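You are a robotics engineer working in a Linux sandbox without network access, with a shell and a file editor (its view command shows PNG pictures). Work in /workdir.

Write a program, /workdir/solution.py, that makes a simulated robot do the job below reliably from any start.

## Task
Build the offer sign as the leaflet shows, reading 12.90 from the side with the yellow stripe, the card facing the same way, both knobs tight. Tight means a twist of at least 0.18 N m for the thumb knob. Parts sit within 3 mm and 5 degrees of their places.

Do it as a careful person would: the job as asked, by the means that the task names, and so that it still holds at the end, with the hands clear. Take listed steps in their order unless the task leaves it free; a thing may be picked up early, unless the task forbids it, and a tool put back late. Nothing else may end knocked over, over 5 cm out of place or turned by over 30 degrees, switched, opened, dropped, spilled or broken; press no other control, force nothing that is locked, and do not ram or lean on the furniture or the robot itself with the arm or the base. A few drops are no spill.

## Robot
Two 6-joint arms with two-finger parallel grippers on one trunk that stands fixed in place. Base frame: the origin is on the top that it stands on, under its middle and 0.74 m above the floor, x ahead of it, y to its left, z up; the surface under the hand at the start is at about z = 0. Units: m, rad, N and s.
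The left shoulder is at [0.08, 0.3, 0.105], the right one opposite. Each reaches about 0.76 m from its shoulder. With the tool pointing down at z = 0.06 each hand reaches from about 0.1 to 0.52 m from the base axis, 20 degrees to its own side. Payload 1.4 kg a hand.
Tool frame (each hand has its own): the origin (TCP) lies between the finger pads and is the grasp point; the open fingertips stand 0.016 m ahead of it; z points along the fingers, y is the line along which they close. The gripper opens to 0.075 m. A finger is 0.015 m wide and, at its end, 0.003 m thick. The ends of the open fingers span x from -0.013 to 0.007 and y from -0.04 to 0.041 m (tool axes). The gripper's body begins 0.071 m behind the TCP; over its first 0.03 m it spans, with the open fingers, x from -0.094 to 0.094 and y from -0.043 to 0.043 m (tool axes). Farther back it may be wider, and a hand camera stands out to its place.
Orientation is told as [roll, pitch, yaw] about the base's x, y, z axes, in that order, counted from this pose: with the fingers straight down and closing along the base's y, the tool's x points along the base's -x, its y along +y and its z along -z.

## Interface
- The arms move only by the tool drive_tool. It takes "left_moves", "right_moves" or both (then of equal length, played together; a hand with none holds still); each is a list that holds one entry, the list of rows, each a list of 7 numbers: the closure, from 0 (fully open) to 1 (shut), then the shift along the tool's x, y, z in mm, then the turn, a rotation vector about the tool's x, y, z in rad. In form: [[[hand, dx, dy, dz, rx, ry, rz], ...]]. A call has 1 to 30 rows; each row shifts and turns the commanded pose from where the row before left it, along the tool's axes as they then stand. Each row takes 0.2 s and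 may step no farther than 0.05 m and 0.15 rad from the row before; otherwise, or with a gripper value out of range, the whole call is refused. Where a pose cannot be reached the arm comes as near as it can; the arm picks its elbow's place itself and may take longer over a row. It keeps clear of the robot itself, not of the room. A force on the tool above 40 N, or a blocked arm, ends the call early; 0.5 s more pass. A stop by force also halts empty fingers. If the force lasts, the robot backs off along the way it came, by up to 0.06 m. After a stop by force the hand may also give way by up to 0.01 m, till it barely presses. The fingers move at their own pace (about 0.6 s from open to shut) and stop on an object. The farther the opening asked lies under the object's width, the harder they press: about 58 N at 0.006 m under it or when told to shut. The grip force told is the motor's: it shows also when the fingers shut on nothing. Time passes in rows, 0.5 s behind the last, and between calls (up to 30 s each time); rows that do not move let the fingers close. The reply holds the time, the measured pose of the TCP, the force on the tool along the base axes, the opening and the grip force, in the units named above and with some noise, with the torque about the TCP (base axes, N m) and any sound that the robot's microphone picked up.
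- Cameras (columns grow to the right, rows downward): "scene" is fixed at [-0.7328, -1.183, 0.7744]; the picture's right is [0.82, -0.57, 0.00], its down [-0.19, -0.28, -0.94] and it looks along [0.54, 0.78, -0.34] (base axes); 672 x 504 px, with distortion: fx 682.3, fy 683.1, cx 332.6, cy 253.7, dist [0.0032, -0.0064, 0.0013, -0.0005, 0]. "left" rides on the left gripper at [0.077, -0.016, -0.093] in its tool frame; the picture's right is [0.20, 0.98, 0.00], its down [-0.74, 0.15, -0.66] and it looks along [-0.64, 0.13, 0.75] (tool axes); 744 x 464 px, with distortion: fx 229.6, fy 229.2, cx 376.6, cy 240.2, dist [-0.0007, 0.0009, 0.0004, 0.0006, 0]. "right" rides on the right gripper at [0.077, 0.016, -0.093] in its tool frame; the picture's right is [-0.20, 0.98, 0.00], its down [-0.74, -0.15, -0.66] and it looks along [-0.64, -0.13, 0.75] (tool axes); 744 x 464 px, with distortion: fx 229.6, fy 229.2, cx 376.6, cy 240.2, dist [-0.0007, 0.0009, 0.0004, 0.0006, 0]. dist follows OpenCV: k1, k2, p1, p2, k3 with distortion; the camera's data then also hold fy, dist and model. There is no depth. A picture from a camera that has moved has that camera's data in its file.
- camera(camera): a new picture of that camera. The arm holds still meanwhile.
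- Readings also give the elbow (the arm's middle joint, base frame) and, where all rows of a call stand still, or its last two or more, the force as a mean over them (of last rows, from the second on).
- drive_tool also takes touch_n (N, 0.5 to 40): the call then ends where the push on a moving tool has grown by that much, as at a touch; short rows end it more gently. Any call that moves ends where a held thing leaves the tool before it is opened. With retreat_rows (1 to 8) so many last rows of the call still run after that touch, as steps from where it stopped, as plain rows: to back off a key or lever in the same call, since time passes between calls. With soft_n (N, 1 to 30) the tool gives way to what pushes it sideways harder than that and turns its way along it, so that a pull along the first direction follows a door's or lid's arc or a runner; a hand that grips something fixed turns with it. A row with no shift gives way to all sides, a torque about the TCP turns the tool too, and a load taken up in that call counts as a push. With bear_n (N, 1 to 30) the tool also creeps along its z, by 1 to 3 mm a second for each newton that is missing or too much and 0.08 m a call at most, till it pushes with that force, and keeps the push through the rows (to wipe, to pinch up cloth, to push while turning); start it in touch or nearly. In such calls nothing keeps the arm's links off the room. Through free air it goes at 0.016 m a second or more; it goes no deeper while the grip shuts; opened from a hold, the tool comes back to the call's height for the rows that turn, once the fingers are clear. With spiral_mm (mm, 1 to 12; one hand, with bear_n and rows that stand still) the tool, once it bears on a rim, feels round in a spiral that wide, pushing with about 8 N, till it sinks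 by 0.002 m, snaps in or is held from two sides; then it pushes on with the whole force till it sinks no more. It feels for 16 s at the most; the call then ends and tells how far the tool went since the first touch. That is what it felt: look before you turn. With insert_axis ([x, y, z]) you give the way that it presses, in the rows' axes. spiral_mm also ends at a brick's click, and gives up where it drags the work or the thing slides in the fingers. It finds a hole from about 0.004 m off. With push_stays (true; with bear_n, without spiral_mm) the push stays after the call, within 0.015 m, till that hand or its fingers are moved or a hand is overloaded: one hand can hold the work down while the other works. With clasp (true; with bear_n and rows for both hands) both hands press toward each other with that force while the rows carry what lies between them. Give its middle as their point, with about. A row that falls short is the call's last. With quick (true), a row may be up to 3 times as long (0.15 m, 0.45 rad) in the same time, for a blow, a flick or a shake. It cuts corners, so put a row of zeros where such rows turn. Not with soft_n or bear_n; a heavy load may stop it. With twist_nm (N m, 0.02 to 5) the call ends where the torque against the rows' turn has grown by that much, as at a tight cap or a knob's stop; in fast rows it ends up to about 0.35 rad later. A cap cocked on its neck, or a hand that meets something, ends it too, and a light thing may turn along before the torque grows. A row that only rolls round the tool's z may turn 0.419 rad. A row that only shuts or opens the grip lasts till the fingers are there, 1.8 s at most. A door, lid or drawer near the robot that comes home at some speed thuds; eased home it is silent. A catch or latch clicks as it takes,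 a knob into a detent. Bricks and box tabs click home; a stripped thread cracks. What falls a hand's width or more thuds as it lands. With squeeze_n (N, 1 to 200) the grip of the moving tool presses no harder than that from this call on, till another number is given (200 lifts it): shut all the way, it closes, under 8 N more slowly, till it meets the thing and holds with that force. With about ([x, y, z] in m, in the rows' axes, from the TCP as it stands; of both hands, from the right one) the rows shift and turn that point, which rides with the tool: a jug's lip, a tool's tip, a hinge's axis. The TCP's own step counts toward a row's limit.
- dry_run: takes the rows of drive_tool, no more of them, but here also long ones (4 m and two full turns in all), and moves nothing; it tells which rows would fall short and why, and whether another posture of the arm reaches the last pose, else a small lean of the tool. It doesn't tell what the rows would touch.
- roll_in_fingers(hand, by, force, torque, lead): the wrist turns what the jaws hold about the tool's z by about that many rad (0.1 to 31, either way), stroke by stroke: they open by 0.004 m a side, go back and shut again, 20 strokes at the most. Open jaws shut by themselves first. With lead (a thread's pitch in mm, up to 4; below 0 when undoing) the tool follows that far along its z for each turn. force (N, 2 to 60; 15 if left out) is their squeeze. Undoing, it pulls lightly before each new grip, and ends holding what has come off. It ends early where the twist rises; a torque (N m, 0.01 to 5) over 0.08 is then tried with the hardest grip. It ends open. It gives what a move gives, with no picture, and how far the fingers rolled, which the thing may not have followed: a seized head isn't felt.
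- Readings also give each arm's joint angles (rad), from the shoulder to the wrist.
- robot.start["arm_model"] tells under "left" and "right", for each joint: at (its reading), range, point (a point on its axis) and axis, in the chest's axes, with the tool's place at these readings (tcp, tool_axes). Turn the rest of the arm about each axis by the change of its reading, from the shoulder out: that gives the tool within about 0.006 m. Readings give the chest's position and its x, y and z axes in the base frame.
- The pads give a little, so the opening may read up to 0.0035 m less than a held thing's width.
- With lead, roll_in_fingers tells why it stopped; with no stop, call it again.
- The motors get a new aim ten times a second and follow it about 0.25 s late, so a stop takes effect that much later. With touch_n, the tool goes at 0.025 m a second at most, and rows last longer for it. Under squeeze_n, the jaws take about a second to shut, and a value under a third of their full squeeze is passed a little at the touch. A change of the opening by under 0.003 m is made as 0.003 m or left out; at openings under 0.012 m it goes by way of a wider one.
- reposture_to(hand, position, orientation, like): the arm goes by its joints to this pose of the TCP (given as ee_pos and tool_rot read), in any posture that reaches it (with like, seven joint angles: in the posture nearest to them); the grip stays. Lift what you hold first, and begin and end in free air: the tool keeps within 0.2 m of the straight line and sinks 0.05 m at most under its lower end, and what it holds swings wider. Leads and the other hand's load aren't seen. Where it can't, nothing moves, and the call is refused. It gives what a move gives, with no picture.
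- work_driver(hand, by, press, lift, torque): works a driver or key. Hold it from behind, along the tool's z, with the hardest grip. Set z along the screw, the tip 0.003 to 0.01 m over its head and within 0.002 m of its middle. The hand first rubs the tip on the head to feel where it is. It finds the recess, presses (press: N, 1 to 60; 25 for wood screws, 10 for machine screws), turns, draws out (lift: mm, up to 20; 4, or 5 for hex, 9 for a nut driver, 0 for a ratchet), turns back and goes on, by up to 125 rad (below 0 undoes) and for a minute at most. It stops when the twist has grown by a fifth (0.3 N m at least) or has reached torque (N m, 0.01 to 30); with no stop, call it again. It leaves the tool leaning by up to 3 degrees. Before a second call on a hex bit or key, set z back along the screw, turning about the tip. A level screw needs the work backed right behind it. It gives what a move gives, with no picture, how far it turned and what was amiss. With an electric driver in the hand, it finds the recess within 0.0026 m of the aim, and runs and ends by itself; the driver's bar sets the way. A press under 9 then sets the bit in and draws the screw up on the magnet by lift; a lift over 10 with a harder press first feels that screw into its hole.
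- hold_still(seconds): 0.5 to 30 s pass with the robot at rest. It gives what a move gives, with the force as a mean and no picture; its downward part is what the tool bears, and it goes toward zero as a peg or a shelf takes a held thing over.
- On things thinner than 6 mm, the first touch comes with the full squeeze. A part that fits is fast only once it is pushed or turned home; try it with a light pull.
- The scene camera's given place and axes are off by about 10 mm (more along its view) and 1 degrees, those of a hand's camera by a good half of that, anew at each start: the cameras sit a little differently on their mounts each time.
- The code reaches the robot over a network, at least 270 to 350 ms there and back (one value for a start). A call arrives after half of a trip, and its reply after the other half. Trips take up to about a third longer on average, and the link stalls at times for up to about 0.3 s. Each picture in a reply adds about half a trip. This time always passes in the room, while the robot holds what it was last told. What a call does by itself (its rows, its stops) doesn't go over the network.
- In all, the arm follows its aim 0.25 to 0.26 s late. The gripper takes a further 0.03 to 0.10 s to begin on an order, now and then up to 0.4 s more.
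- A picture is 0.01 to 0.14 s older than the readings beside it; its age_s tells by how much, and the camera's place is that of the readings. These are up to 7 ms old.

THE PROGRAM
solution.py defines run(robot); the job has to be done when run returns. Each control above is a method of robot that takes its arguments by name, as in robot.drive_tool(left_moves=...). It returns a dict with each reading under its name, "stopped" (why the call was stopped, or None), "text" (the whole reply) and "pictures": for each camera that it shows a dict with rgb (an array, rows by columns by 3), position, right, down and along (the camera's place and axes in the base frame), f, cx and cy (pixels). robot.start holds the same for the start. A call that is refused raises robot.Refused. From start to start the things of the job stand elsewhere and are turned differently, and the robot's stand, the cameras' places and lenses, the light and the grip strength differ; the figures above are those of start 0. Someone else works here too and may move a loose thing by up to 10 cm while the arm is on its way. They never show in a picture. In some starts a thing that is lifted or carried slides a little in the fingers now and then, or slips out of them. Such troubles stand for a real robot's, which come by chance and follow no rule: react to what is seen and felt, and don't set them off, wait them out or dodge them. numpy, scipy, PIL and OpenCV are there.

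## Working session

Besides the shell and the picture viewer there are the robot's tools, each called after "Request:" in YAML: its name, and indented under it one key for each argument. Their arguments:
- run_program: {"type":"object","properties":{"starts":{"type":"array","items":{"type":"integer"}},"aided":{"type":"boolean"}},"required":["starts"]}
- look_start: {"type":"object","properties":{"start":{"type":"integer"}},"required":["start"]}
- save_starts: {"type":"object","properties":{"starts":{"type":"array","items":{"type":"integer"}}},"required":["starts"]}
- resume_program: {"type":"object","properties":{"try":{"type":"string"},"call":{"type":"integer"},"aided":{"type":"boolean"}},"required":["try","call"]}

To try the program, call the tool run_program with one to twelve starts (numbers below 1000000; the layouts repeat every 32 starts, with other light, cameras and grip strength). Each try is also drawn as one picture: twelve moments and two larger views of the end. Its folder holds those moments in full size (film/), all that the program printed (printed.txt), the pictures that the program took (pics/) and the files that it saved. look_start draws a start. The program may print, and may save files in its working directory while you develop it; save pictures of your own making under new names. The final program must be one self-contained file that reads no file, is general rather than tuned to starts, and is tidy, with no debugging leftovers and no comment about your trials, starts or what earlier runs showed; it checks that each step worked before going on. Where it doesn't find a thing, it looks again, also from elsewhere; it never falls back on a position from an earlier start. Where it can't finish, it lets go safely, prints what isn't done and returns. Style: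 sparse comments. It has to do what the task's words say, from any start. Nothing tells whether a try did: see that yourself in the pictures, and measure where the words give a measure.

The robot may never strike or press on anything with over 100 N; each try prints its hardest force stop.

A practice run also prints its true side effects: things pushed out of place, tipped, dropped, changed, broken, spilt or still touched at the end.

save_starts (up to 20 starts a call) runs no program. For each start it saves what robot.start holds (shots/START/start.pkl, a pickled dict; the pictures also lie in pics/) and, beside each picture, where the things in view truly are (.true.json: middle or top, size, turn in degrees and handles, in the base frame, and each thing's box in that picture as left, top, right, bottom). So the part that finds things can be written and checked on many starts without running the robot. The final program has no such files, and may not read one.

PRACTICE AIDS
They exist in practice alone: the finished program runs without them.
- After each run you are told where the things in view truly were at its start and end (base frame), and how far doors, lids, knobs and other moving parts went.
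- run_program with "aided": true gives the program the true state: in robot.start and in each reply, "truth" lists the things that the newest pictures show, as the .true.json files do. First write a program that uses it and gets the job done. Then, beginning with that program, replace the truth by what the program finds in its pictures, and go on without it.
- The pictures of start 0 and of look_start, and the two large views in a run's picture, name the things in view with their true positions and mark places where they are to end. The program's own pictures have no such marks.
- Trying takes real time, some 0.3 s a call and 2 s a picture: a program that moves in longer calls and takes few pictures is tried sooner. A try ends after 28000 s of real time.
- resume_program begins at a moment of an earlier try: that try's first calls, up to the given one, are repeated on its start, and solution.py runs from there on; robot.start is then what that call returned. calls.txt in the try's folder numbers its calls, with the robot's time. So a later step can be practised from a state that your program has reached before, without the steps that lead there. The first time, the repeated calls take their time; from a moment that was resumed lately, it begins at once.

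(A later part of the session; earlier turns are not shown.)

```bash
cd /workdir && export OMP_NUM_THREADS=1 && cat dev/show.py && python dev/show.py 028_start27 610 729
```

```text
# python dev/show.py run call[:zoom] ... : raw pictures side by side
import sys,os,cv2,numpy as np
d=sys.argv[1]
calls=[int(l.split()[0]) for l in open(f'/workdir/runs/{d}/calls.txt') if l.split() and l.split()[0].isdigit() and l.split()[-1]=='camera']
pics=sorted([f for f in os.listdir(f'/workdir/runs/{d}/pics') if f.endswith('png') and not f.startswith('000')],key=lambda f:int(f.split('_')[0]))
names=dict(zip(calls,pics[-len(calls):]));ims=[]
for a in sys.argv[2:]:
    a=[float(x) for x in a.split(':')];c=max(k for k in names if k<=a[0]);im=cv2.imread(f'/workdir/runs/{d}/pics/{names[c]}')[::-1,::-1].copy()
    if len(a)>1:
        z=a[1];cx,cy=a[2:4] if len(a)>2 else (372,232);im=cv2.warpAffine(im,np.array([[z,0,372-z*cx],[0,z,232-z*cy]]),(744,464),flags=cv2.INTER_CUBIC)
    cv2.putText(im,'%d %s'%(c,names[c][4:-4]),(5,20),0,.7,(0,255,0),2);ims.append(im)
while len(ims)%2: ims.append(ims[0]*0)
cv2.imwrite('/workdir/view/a.png',np.vstack([np.hstack(ims[k:k+2]) for k in range(0,len(ims),2)]))
```

View /workdir/view/a.png

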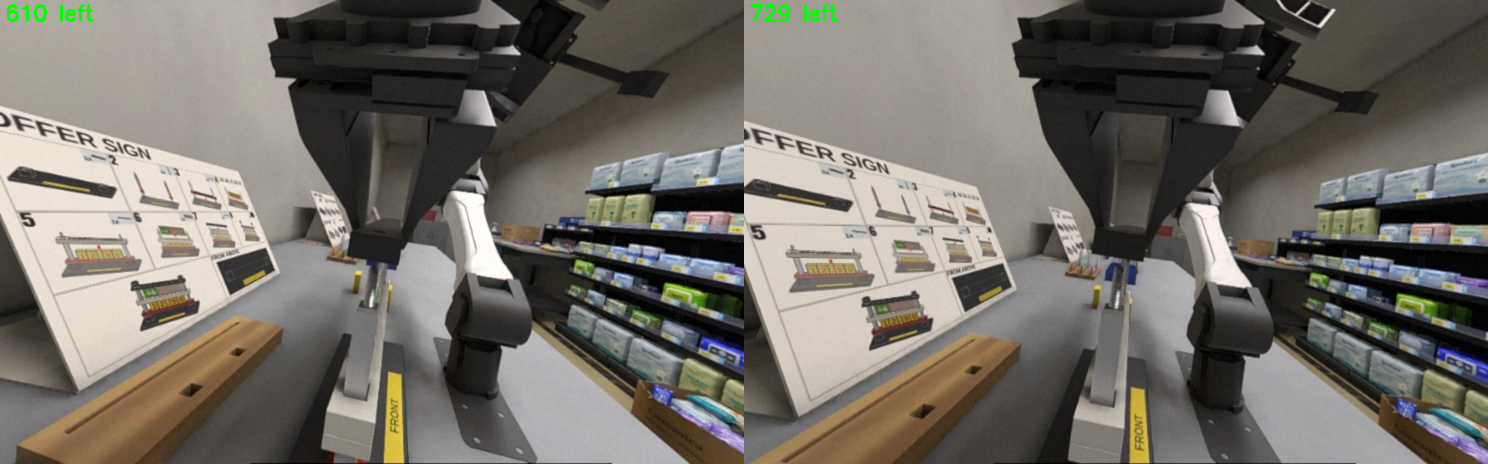

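```bash
cd /workdir && export OMP_NUM_THREADS=1 && cat > dev/both.py <<'E'
# python dev/both.py run call [zoom]: the belief after a look with both cameras, drawn on its pictures
from off import *
def replay(run,call):
    L=looks(run);c=max(x for x in L if x<call);j=L[c];arm,t=j.focus;names=pic_names(run);ps=[]
    for a,n in ((j.other(arm),names[c+1]),(arm,names[c+2])):
        way,gap=a.way.copy(),a.gap;p=load_pic(j,run,n,gap);a.way=p.way=way;ps.append(p)
    return j,arm,t,ps
if __name__=='__main__':
    ims=[]
    for call in sys.argv[2:]:
        j,arm,t,ps=replay(sys.argv[1],int(call))
        for p in ps: print({x.name:round(float(s),2) for x,s in j.take_in(p,skip=[t]).items() if s is not None})
        print([(x.name,r1(pos(inv(j.base.T)@x.T)+[0,0,.018]),r1((inv(j.base.T)@x.T)[:2,2])) for x in j.posts])
        for p in ps[:1]:
            im=draw(p,[(x.shape,x.pose()) for x in j.known() if x is not j.leaflet],2,j.boxes([x for x in j.things]));ims.append(im)
    sheet(ims,1)
E
python dev/both.py 028_start27 729
```

```text
{}/tmp/b/sol10868.py:803: RuntimeWarning: invalid value encountered in cast
  counts = visible * np.clip(np.round(span / 4 + 0.2), 0, 30).astype(int)
Traceback (most recent call last):
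  File "/workdir/dev/both.py", line 12, in <module>
    for p in ps: print({x.name:round(float(s),2) for x,s in j.take_in(p,skip=[t]).items() if s is not None})
                                                            ~~~~~~~~~^^^^^^^^^^^^
  File "/tmp/b/sol10868.py", line 944, in take_in
    return {thing: self.track(picture, thing) for thing in things or self.known() if thing not in skip}
                   ~~~~~~~~~~^^^^^^^^^^^^^^^^
  File "/tmp/b/sol10868.py", line 933, in track
    fit = self.fit(picture, thing, cov)
  File "/tmp/b/sol10868.py", line 910, in fit
    fits, moves = [outline.refine(edge_search([outline], prior, cov), prior, cov)], outline.project(prior)[2]
                                  ~~~~~~~~~~~^^^^^^^^^^^^^^^^^^^^^^^
  File "/tmp/b/sol10868.py", line 866, in edge_search
    moves = np.vstack([J for _, _, J in views]) @ root(cov)
                                                  ~~~~^^^^^
  File "/tmp/b/sol10868.py", line 783, in root
    values, vectors = np.linalg.eigh(cov)
                      ~~~~~~~~~~~~~~^^^^^
numpy.linalg.LinAlgError: Eigenvalues did not converge
```

View /workdir/view/a.png

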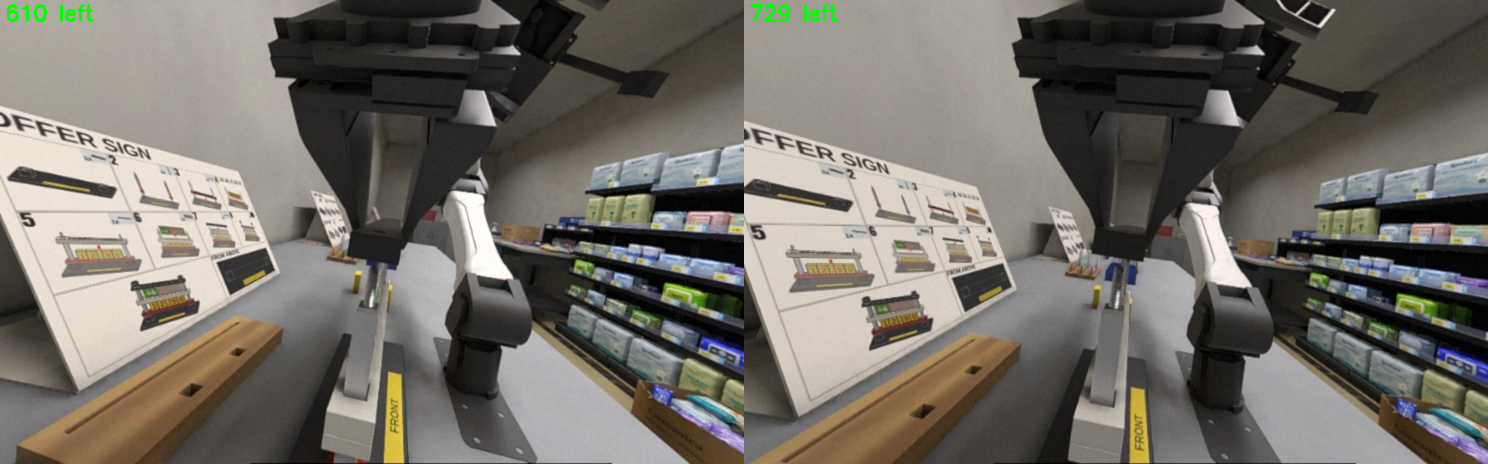

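```bash
cd /workdir && sed -n 724,734p runs/028_start27/calls.txt; grep -c . runs/028_start27/calls.txt; grep -c dry runs/028_start27/calls.txt; export OMP_NUM_THREADS=1; python - <<'E'
import sys;sys.path.insert(0,'dev')
from off import *
L=looks('028_start27');print(sorted(L)[-8:]);n=pic_names('028_start27');print([(k,v) for k,v in n.items() if k>715][:8])
j=L[727];print([a.q for a in j.arms],j.focus[0].name)
for k in (728,729):
    load_pic(j,'028_start27',n[k]);print([a.q for a in j.arms])
E
```

```text
724 1632.5 s drive_tool
725 1633.9 s drive_tool
726 1635.3 s drive_tool
727 1636.7 s drive_tool
728 1637.1 s camera
729 1637.5 s camera
730 1639.5 s drive_tool
731 1640.9 s drive_tool
732 1641.2 s camera
733 1641.7 s camera
734 1645.2 s drive_tool
756
6
[696, 700, 709, 716, 719, 727, 731, 744]
[(717, '777_right'), (718, '778_left'), (720, '780_right'), (721, '781_left'), (728, '789_right'), (729, '790_left'), (732, '793_right'), (733, '794_left')]
[array([-1.1608,  0.031 ,  1.6408,  0.5973, -0.3225, -0.2654]), array([ 1.461 , -0.871 ,  1.534 ,  1.452 , -0.3332, -1.148 ])] left
[array([-1.1608,  0.031 ,  1.6408,  0.5973, -0.3225, -0.2654]), array([-1.6654,     nan,     nan,     nan,  0.3431,  1.9852])]
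[array([-1.1613,  0.0321,  1.6392,  0.5985, -0.3204, -0.2661]), array([-1.6654,     nan,     nan,     nan,  0.3431,  1.9852])]
```

```bash
cd /workdir && export OMP_NUM_THREADS=1 && python - <<'E'
import sys;sys.path.insert(0,'tools')
from ed import *
rep('dev/both.py','''        way,gap=a.way.copy(),a.gap;p=load_pic(j,run,n,gap);a.way=p.way=way;ps.append(p)''','''        s=json.load(open(f'/workdir/runs/{run}/pics/{n}.json'));s['rgb']=cv2.imread(f'/workdir/runs/{run}/pics/{n}.png')[...,::-1].copy()
        a.read_pose(camera_told(s)@j.drive.tool_from_camera[a]);ps.append(Picture(a,j.arms,s))''')
E
python dev/both.py 028_start27 729
```

```text
{'base': 0.26, 'leaflet': 0.64, 'card': 0.49, 'post': 0.35, 'tile rail': 0.19, 'card rail': 0.38, 'knob': 0.12}
{'base': 0.96, 'holder': 1.0, 'leaflet': 0.76, 'post': 0.56, 'card rail': 0.37, 'tile 3': 1.0}
[('post', [-100.0, -0.0, 98.7], [1.9, -2.2]), ('post', [100.4, 0.3, 99.3], [2.4, -0.5])]
```

View /workdir/view/a.png

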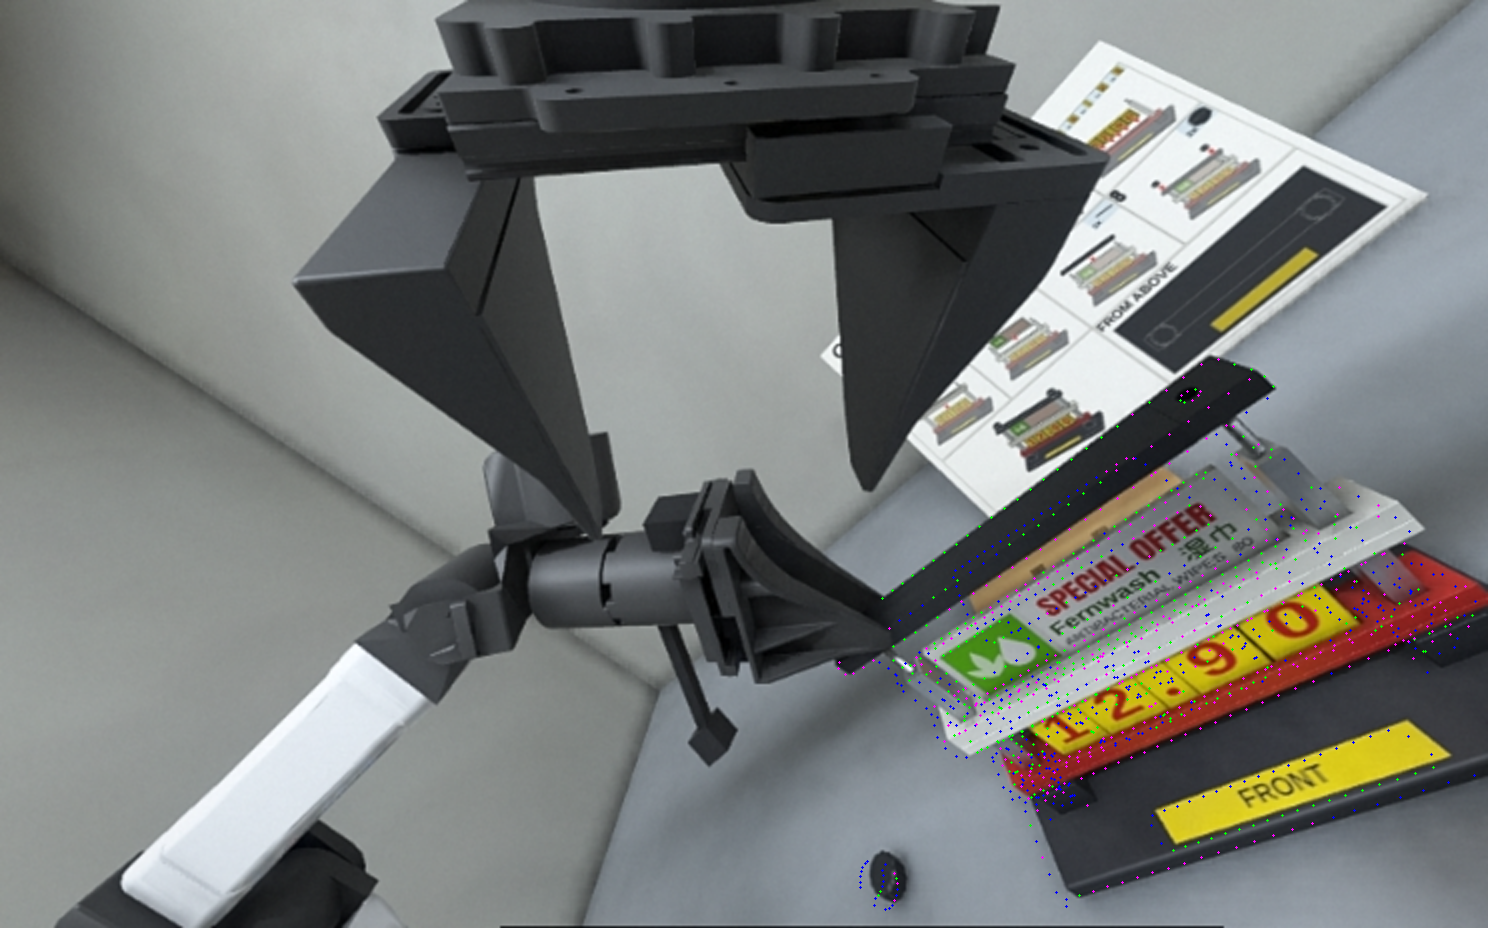

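```bash
cd /workdir && export OMP_NUM_THREADS=1 && cat > dev/lock.py <<'E'
from off import *
def pics(j,run,names,c):
    arm,t=j.focus;ps=[]
    for a,n in ((j.other(arm),names[c+1]),(arm,names[c+2])):
        s=json.load(open(f'/workdir/runs/{run}/pics/{n}.json'));s['rgb']=cv2.imread(f'/workdir/runs/{run}/pics/{n}.png')[...,::-1].copy()
        a.read_pose(camera_told(s)@j.drive.tool_from_camera[a]);ps.append(Picture(a,j.arms,s))
    return ps
if __name__=='__main__':
  rows=[]
  for run in sys.argv[2:]:
    L=looks(run);names=pic_names(run)
    for c,j in L.items():
        if c+2 not in names: continue
        for k,p in enumerate(pics(j,run,names,c)):
            sh={x:s for x,s in j.take_in(p,skip=[j.focus[1]]).items() if s is not None}
            rows.append((run,c,k,len(sh),np.mean(list(sh.values()) or [-1]),sh.get(j.base,-1),*mirrored(p.arm,p.q),*weight_torque(p.q)))
  pickle.dump(rows,open(sys.argv[1],'wb'))
E
(python dev/lock.py /tmp/l1.pkl 028_start27 028_start28 028_start29 028_start31 &) ; python dev/lock.py /tmp/l2.pkl 028_start54 028_start55 028_start36 028_start38; sleep 5; python - <<'E'
import pickle,numpy as np
np.set_printoptions(precision=2,suppress=True,linewidth=160)
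R=pickle.load(open('/tmp/l1.pkl','rb'))+pickle.load(open('/tmp/l2.pkl','rb'))
A=np.array([r[1:] for r in R]);print(len(A))
for k in (0,1):
    a=A[(A[:,1]==k)&(A[:,2]>1)];print(k,len(a),np.percentile(a[:,3],[1,3,5,10,25,50,90]))
last=None
for r,a in zip(R,A):
    if a[2]>1 and a[3]<.6 and (r[0],a[1],round(a[5],1))!=last:
        last=(r[0],a[1],round(a[5],1));print(r[0][-2:],a[:5],a[5:11],a[12:15])
E
```

```text
1044
0 513 [0.26 0.34 0.57 0.65 0.73 0.79 0.88]
1 511 [0.54 0.65 0.69 0.72 0.78 0.82 0.88]
27 [431.     0.    13.     0.5    0.82] [-0.85  0.77  1.17  0.62 -1.05  1.54] [10.92  5.25  0.57]
27 [480.     0.    14.     0.45   0.39] [-1.38 -0.88  1.55  1.43  0.26  1.1 ] [-3.24  3.04  1.1 ]
27 [643.     0.     9.     0.34   0.25] [-1.3  -0.89  1.57  1.41  0.18  1.04] [-3.16  3.12  1.1 ]
27 [687.     0.     9.     0.26   0.13] [-1.36 -0.88  1.57  1.43  0.23  1.07] [-3.1   3.15  1.08]
27 [716.     0.     9.     0.3    0.19] [-1.45 -0.87  1.53  1.45  0.31  1.13] [-3.19  3.02  1.08]
29 [243.     1.     8.     0.58   0.96] [-0.17 -0.54  2.1   1.45 -0.6   1.7 ] [0.54 4.74 0.16]
29 [480.     0.    11.     0.56   0.61] [-0.68  0.79  0.61  1.21 -0.81 -1.51] [10.69  4.92  0.59]
29 [621.     0.     5.     0.59  -1.  ] [-1.32 -0.69  2.3   0.39  0.25  0.38] [0.63 5.78 1.14]
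31 [721.     1.     6.     0.6    0.87] [-0.73 -0.16  1.87  0.97 -0.47 -0.74] [3.96 5.23 0.53]
31 [787.     1.     7.     0.58   0.95] [-0.54 -0.34  1.67  1.32 -0.25 -0.44] [2.04 4.77 0.58]
31 [804.     1.     9.     0.54   0.8 ] [-0.58 -0.27  1.71  1.32 -0.19 -0.43] [2.69 4.85 0.45]
36 [513.     0.     8.     0.58   0.59] [-0.87  0.79  0.96  0.72 -1.14 -1.88] [11.15  5.38  0.66]
36 [549.     0.     4.     0.54  -1.  ] [-1.24  0.39  1.58  0.15 -0.61 -1.37] [8.78 5.71 1.04]
38 [1123.      0.      7.      0.48    0.55] [-0.69  0.65  1.14  0.67 -0.94 -1.87] [10.35  5.44  0.72]
38 [1173.      1.      2.      0.51   -1.  ] [-0.48 -0.92  2.67  0.06 -0.82 -0.14] [-0.61  5.83  1.11]
38 [1202.      1.      2.      0.24   -1.  ] [-0.45 -0.94  2.72 -0.04 -0.84 -0.09] [-0.71  5.85  1.12]
38 [1312.      1.      2.      0.59   -1.  ] [-0.48 -0.91  2.66  0.07 -0.82 -0.14] [-0.59  5.83  1.11]
```

```bash
cd /workdir && export OMP_NUM_THREADS=1 && python - <<'E'
import sys;sys.path.insert(0,'tools')
from ed import *
sub('g_','    def take_in(self','    def locate(','''    def take_in(self, picture, things=None, skip=()):
        """Measure things where they are expected; if few show there, allow that the arm has given way more than usual."""
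        self.wander(picture.arm, picture.q)
        things, drift = [thing for thing in things or self.known() if thing not in skip], picture.arm.slots[DRIFT]
        before = self.snapshot()
        shares = {thing: self.track(picture, thing) for thing in things}
        if agreement(shares) < 0.62:
            first = self.snapshot()
            self.restore(before)
            self.cov[drift, drift] += (5 * CAL_SPREAD[DRIFT]) ** 2
            again = {thing: self.track(picture, thing, need=0.65) for thing in things}
            if agreement(again) > agreement(shares) + 0.1:
                return again
            self.restore(first)
        return shares

''')
rep('g_','''class Sight(Belief):''','''def agreement(shares):
    """How well a picture bears out what is believed; 1 where it shows too little to tell."""
    shares = [share for share in shares.values() if share is not None]
    return np.mean(shares) if len(shares) > 2 else 1


class Sight(Belief):''')
rep('m_','''        for picture in pictures:
            self.take_in(picture, skip=[thing])
''','''        pictures = [picture for picture in pictures if agreement(self.take_in(picture, skip=[thing])) > 0.45]
''')
sub('h_','def posture_pool','class Planner','''def posture_pool(arm):
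    """Random postures in which the hand is ahead of the robot and points downward, and the arm leans on its shoulder."""
    pool = []
    for q in RNG.uniform([-2, -0.9, 0.5, -1.2, -1.3, -1.95], [2, 1.6, 2.7, 1.47, 1.3, 1.95], (25, 10000, 6)):
        tool = shifted(chain(q)[2], arm.home)
        q = q[(tool[:, 2, 3] > 0.06) & (tool[:, 2, 3] < 0.42) & (tool[:, 2, 2] < -0.2) & (tool[:, 0, 3] > 0)]
        pool.append(q[weight_torque(q)[:, 1] > 0.5])
    return np.vstack(pool)[:25000]


''')
E
cat > dev/t4.py <<'E'
from lock import *
run=sys.argv[1];L=looks(run);names=pic_names(run);tr={c-2:T for c,T,_ in pickle.load(open(f'/workdir/runs/{run}/truths.pkl','rb'))}
for c in map(int,sys.argv[2:]):
    j=L[c];arm,t=j.focus;ps=pics(j,run,names,c);ag=[agreement(j.take_in(p,skip=[t])) for p in ps]
    j.loosen(t,t.scatter(IN_HAND/2,TIP));sh=j.locate(t,ps,t.scatter(SLIDING,TIP));B=inv(j.base.T)
    print(c,np.round(ag,2),np.round(sh,2),r1(pos(B@t.pose())-pos(B@tr[c])),round(np.degrees(wrap(yaw_of(t.pose())-yaw_of(tr[c]),np.pi)),1),r1(j.other(arm).cal[DRIFT]))
print(len(posture_pool(j.arms[0])))
E
python dev/t4.py 028_start27 480 483 597 600 608 643 687 716 727
```

```text
480 [0.85 0.82] [0.93 0.8 ] [1.3, 1.4, 0.8] -0.2 [-7.5, -5.9, -7.2, 3.0, -15.2, -6.6]
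483 [0.84 0.78] [0.98 0.86] [1.4, 1.1, 0.8] 0.6 [0.3, -4.2, -4.2, -4.0, 12.4, 10.7]
597 [0.74 0.73] [0.86 1.  ] [2.0, 1.1, -0.2] 0.5 [-4.8, -2.8, -3.7, -0.7, -18.5, -9.2]
600 [0.73 0.81] [0.92 0.93] [1.7, 2.7, -0.9] 0.9 [1.0, -2.4, -0.1, -5.5, 12.0, 6.1]
608 [0.72 0.78] [0.9 1. ] [1.0, 2.3, -0.8] 1.4 [1.0, 2.5, -6.6, -4.4, 11.7, 4.5]
643 [0.59 0.8 ] [0.85 0.93] [3.4, 3.5, -2.0] 1.0 [-5.5, -9.7, -3.4, 16.5, -4.7, -49.2]
687 [0.26 0.79] [0.68 0.92] [1.5, 5.1, 4.8] 2.1 [1.5, -1.7, -0.5, -1.8, 12.4, -0.6]
716 [0.46 0.81] [0.67 0.92] [2.5, 5.3, 2.0] 1.9 [-3.0, -6.3, 8.6, 2.0, -1.8, -22.6]
727 [0.77 0.77] [0.86 1.  ] [2.6, 4.3, -2.3] 2.2 [-1.5, -0.5, -4.9, -4.6, 14.7, 4.5]
25000
```

```bash
cd /workdir && export OMP_NUM_THREADS=1 && cat > dev/when.py <<'E'
from off import *
run,name=sys.argv[1:3];last=None
for c,j in looks(run).items():
    t=[(x['centre'],x.get('tilt')) for x in j.truth if name in x['name']]
    if t!=last: print(c,j.focus[0].name,j.focus[1].name,t[-2:]);last=t
E
python dev/when.py 028_start31 six
```

```text
136 left post [([0.235, -0.23, 0.025], 0)]
603 left tile 0 [([0.258, -0.22, 0.007], 90)]
```

```bash
cd /workdir && export OMP_NUM_THREADS=1 && awk '$1>=548 && $1<=606' runs/028_start31/log.txt | cut -c1-165; python - <<'E'
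import sys;sys.path.insert(0,'dev')
from off import *
n=pic_names('028_start31');print([(k,v[4:]) for k,v in n.items() if 548<k<606])
L=looks('028_start31')
for c in L:
    if 548<c<606:
        j=L[c];x=[t for t in j.tiles if t.name=='tile 6'][0];print(c,j.focus[0].name,r1(pos(x.T)),[a.q.round(2) for a in j.arms])
E
```

```text
 551 both [0.84 0.85] tile 1 bel [-63.3, 0.8, 72.9] tilt [5.1, 0.3] yaw 0.1 err [-0.3, -0.2, -0.1] 1.1 t0
 552 plan [3.3967 1.     0.     0.    ] tile 0 bel [352.6, -109.7, 24.9] tilt [-2.9, 0.4] yaw -39.4 err [3.6, -0.7, -0.1] 0.6 t0
 561 check [ 0.8 -1. ] tile 0 bel [352.3, -109.7, 24.9] tilt [-3.4, 0.6] yaw -39.3 err [3.3, -0.7, -0.1] 0.7 t0
 563 check [0.8654 1.    ] tile 0 bel [352.0, -109.8, 25.0] tilt [-3.9, 0.5] yaw -39.3 err [3.0, -0.8, 0.0] 0.7 t0
 565 at 0.7544 tile 0 bel [351.9, -109.8, 25.0] tilt [-3.9, 0.6] yaw -39.2 err [2.9, -0.8, 0.0] 0.8 t0
 569 gap 0.0132
 571 lifted 0.7179 tile 0 bel [348.3, -112.3, 48.5] tilt [20.0, -1.4] yaw -39.2 err [2.3, -1.3, 0.5] -0.2 t1 hand [11.0, -0.4, 29.2]
 574 watch 2.6638
 579 both [0.9394 0.75  ] tile 0 bel [-368.3, 74.3, 74.9] tilt [18.7, -26.2] yaw 116.5 err [-1.3, 0.3, -0.1] -0.5 t2 hand [9.9, -1.1, 29.0]
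 584 check [0.7759 0.9559 0.6818] tile 0 bel [-370.8, 79.9, 25.0] tilt [0.0, -0.1] yaw 117.0 err [-1.8, -0.1, 0.0] -0.0 t0
 584 plan [0.857 1.    1.    0.   ] tile 0 bel [-370.8, 79.9, 25.0] tilt [0.0, -0.1] yaw 117.0 err [-1.8, -0.1, 0.0] -0.0 t0
 590 check [0.75   0.9524 0.6111] tile 0 bel [-371.0, 80.1, 25.0] tilt [0.1, -0.1] yaw 117.1 err [-2.0, 0.1, -0.0] 0.1 t0
 592 check [0.8361 0.9595 0.7   ] tile 0 bel [-371.0, 80.0, 25.0] tilt [0.1, 0.1] yaw 117.1 err [-2.0, 0.0, -0.0] 0.1 t0
 594 at 0.8939 tile 0 bel [-371.0, 80.0, 25.0] tilt [0.3, 0.4] yaw 117.2 err [-2.0, 0.0, -0.0] 0.2 t0
 597 gap 0.0132
 599 lifted 0.9574 tile 0 bel [-371.2, 80.7, 52.6] tilt [-8.3, 18.1] yaw 117.2 err [-1.2, 1.7, -0.4] 0.2 t1 hand [16.9, -0.2, 12.2]
 601 watch 2.384
 605 both [0.9429 0.68  ] tile 0 bel [53.3, -5.9, 157.3] tilt [1.9, -8.2] yaw 0.0 err [0.3, 0.1, 0.3] 0.0 t1 hand [16.8, 0.0, 12.8]
[(550, 'left'), (551, 'right'), (561, 'left'), (563, 'left'), (565, 'left'), (571, 'left'), (578, 'right'), (579, 'left'), (584, 'left'), (590, 'left'), (592, 'left'), (594, 'left'), (599, 'left'), (604, 'right'), (605, 'left')]
549 right [234.6, -230.0, 25.0] [array([-0.05,  0.27,  1.72,  0.92, -0.81,  1.66]), array([1.09, 0.31, 1.33, 0.86, 0.27, 0.42])]
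577 left [234.7, -230.0, 25.0] [array([ 0.38, -0.66,  2.61,  0.26,  0.07,  0.04]), array([1.02, 0.84, 0.79, 0.44, 0.56, 1.83])]
603 left [234.7, -230.0, 25.0] [array([-0.91, -0.02,  1.72,  0.88, -0.39, -0.55]), array([ 1.42, -0.9 ,  2.26,  0.82, -0.52, -1.27])]
```

```bash
cd /workdir && export OMP_NUM_THREADS=1 && python dev/show.py 028_start31 561 565 571 604
```

```text
(no output)
```

View /workdir/view/a.png

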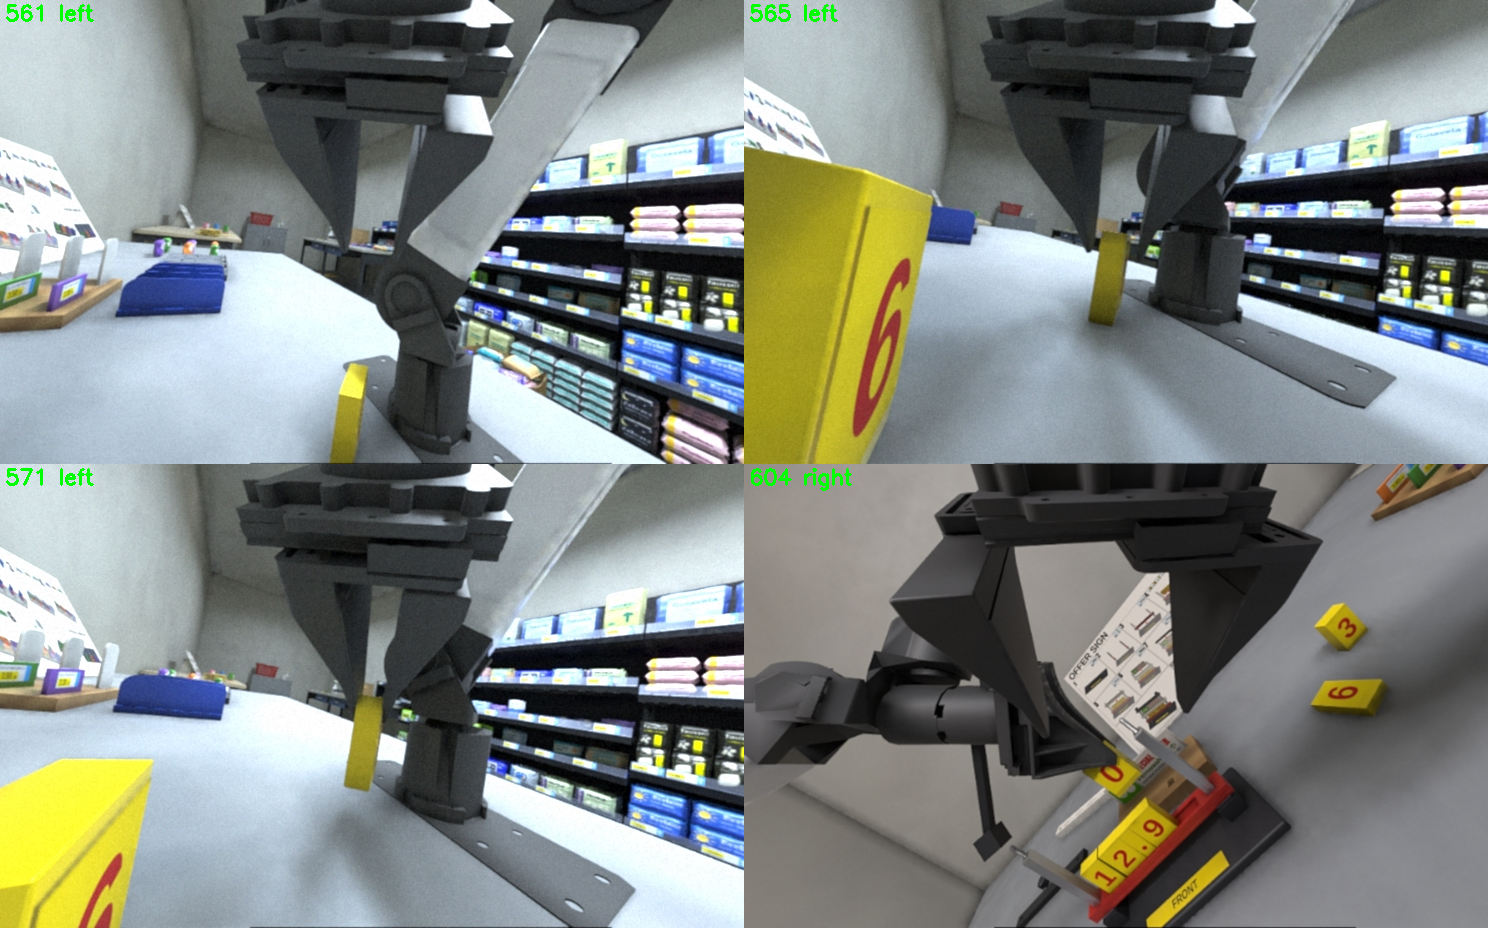

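```bash
cd /workdir && export OMP_NUM_THREADS=1 && cat > dev/t5.py <<'E'
from off import *
run='028_start31';L=looks(run);j=L[577];names=pic_names(run);arm,t=j.focus;goal=arm.q.copy();six=[x for x in j.tiles if x.name=='tile 6'][0]
j.pools={a:posture_pool(a) for a in j.arms};j.arms[1].q=mirrored(j.arms[1],PARK)
for c in (565,571):
    load_pic(j,run,names[c],.0132);print(c,tightest(j,arm,arm.tool(),.0132,[t]))
arm.goal=arm.q.copy();arm.closure=1
for k in range(3):
    t0=time.time();path=[arm.q]+j.route(arm,goal);q=np.linspace(path[0],path[1],200)
    cs,r=arm.balls(q,.0132);g=gaps_to_boxes(cs,r,six.boxes()).min(1);d=norm(pos(arm.tool(q))-pos(arm.tool()))
    print(len(path),'%.1fs'%(time.time()-t0),[(int(1000*a),int(1000*b)) for a,b in zip(d[:60:5],g[:60:5])])
E
python dev/t5.py
```

```text
565 []
571 []
3 0.4s [(0, 34), (4, 35), (9, 35), (14, 35), (18, 35), (23, 35), (28, 35), (32, 35), (37, 35), (42, 35), (46, 35), (51, 35)]
3 0.4s [(0, 34), (26, 35), (52, 35), (77, 34), (103, 35), (128, 35), (153, 35), (177, 35), (202, 35), (226, 35), (249, 35), (272, 35)]
3 0.4s [(0, 34), (23, 35), (47, 35), (71, 35), (94, 35), (118, 35), (141, 35), (163, 35), (186, 35), (208, 35), (229, 35), (251, 35)]
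```

```bash
cd /workdir && export OMP_NUM_THREADS=1 && awk '$1>=570 && $1<=604' runs/028_start31/calls.txt | tr '\n' ';'; ls runs/028_start31/film | tr '\n' ' '; python dev/show.py 028_start31 578 579
```

```text
570 1278.8 s drive_tool;571 1279.2 s camera;572 1281.1 s reposture_to;573 1288.0 s drive_tool;574 1289.8 s drive_tool;575 1291.5 s reposture_to;576 1298.3 s drive_tool;577 1301.5 s drive_tool;578 1301.9 s camera;579 1302.5 s camera;580 1304.6 s drive_tool;581 1307.9 s drive_tool;582 1309.8 s drive_tool;583 1313.5 s drive_tool;584 1313.9 s camera;585 1315.7 s reposture_to;586 1322.6 s drive_tool;587 1325.6 s drive_tool;588 1327.5 s drive_tool;589 1329.9 s drive_tool;590 1330.2 s camera;591 1332.5 s drive_tool;592 1332.8 s camera;593 1336.7 s drive_tool;594 1337.0 s camera;595 1338.8 s drive_tool;596 1340.2 s drive_tool;597 1342.9 s drive_tool;598 1345.8 s drive_tool;599 1346.1 s camera;600 1347.8 s reposture_to;601 1353.7 s drive_tool;602 1355.8 s reposture_to;603 1361.1 s drive_tool;604 1361.4 s camera;00_0s.png 01_60s.png 02_120s.png 03_251s.png 04_418s.png 05_653s.png 06_901s.png 07_1114s.png 08_1372s.png 09_1886s.png 10_2320s.png 11_2749s.png 
```

View /workdir/view/a.png

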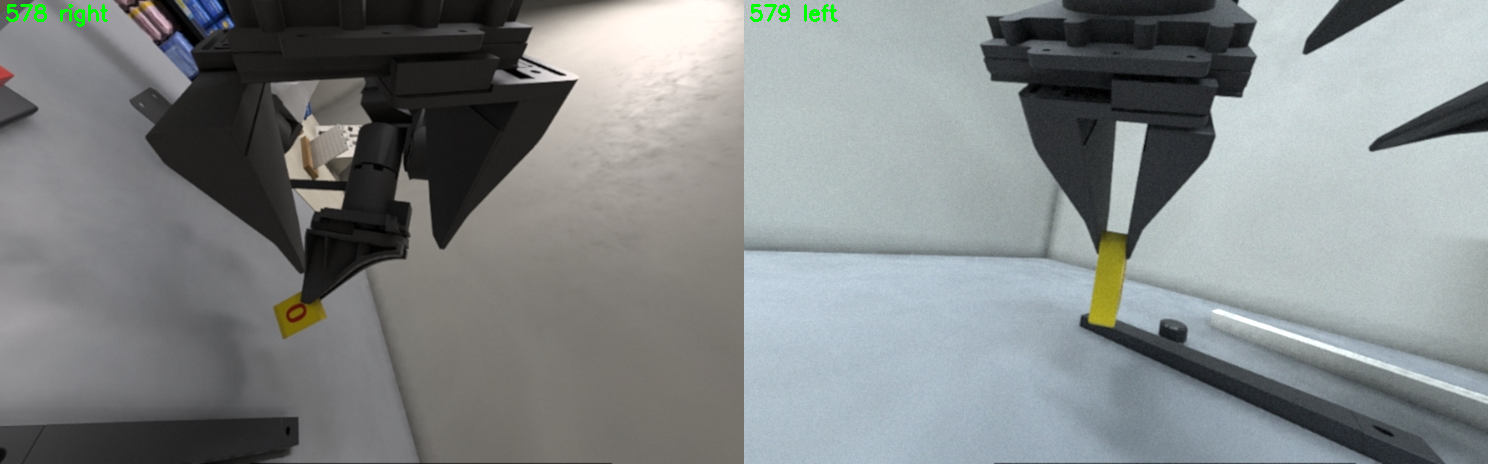

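```bash
cd /workdir && cat > solution.py <<'E'
def run(robot):
    r=robot.camera(camera='scene')
    print([(t['centre'],t.get('tilt')) for t in r['truth'] if 'six' in t['name']], robot.start.get('left_joint angles'), robot.start.get('right_joint angles'))
E
```

```text
(no output)
```

Request:
resume_program:
  try: "028_start31"
  call: 574
  aided: true

```text
start 31: the program ran to its end; ended at 1291 s after 1 calls; force stops 0; side effects: ps six tipped; ps six was pushed out of place; ps zero is still touched; picture: runs/029_start31/film.png
truly, at the start (base frame, m): tile rail middle [0.22, 0.37, 0.007], turned 104.0 degrees; card rail middle [0.542, 0.275, 0.01], turned 77.0 degrees; top rail middle [0.378, 0.333, 0.006], turned 90.0 degrees; sign post middle [0.356, 0.066, 0.091], turned -96.0 degrees; offer card middle [0.397, 0.032, 0.043], turned -96.0 degrees; figure one tile middle [0.419, -0.279, 0.025], turned 173.0 degrees; figure two tile middle [0.381, -0.184, 0.025], turned -97.0 degrees; decimal point tile middle [0.503, 0.129, 0.025], turned 10.0 degrees; figure nine tile middle [0.481, -0.024, 0.025], turned -37.0 degrees; figure zero tile middle [0.141, -0.299, 0.025], turned -130.0 degrees; thumb knob middle [0.451, 0.412, 0.01], turned 6.0 degrees; thumb knob middle [0.136, 0.068, 0.01], turned 63.0 degrees; figure three tile middle [0.315, -0.3, 0.025], turned -86.0 degrees; figure six tile middle [0.235, -0.23, 0.025], turned -92.0 degrees; offer sign leaflet middle [0.624, -0.15, 0.133], turned -90.0 degrees; post holder middle [0.373, 0.034, 0.012], turned -96.0 degrees
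truly, at the end (base frame, m): tile rail middle [0.251, 0.051, 0.047], turned -90.0 degrees; card rail middle [0.542, 0.275, 0.01], turned 77.0 degrees; top rail middle [0.413, 0.376, 0.006], turned 90.0 degrees; sign post middle [0.25, 0.15, 0.099], turned -90.0 degrees; sign post middle [0.25, -0.05, 0.099], turned -90.0 degrees; offer card middle [0.397, 0.032, 0.043], turned -95.0 degrees; decimal point tile middle [0.25, 0.051, 0.073], turned -90.0 degrees; figure nine tile middle [0.25, 0.025, 0.073], turned -90.0 degrees; thumb knob middle [0.451, 0.412, 0.01], turned 6.0 degrees; thumb knob middle [0.136, 0.068, 0.01], turned 63.0 degrees; lane divider middle [0.27, -0.599, 0.026], turned -92.0 degrees; sign base middle [0.25, 0.05, 0.018], turned -90.0 degrees; lane divider middle [0.27, -0.646, 0.026], turned -89.0 degrees; post holder middle [0.373, 0.034, 0.012], turned -95.0 degrees; figure three tile middle [0.315, -0.3, 0.025], turned -86.0 degrees; violet price fence middle [0.38, -0.615, 0.026], turned -90.0 degrees
[] [-0.375, -0.653, 0.0, 2.609, 0.265, 1.644, 0.042] [-1.007, -0.464, 0.0, 1.396, 1.302, 1.56, -0.007]
```

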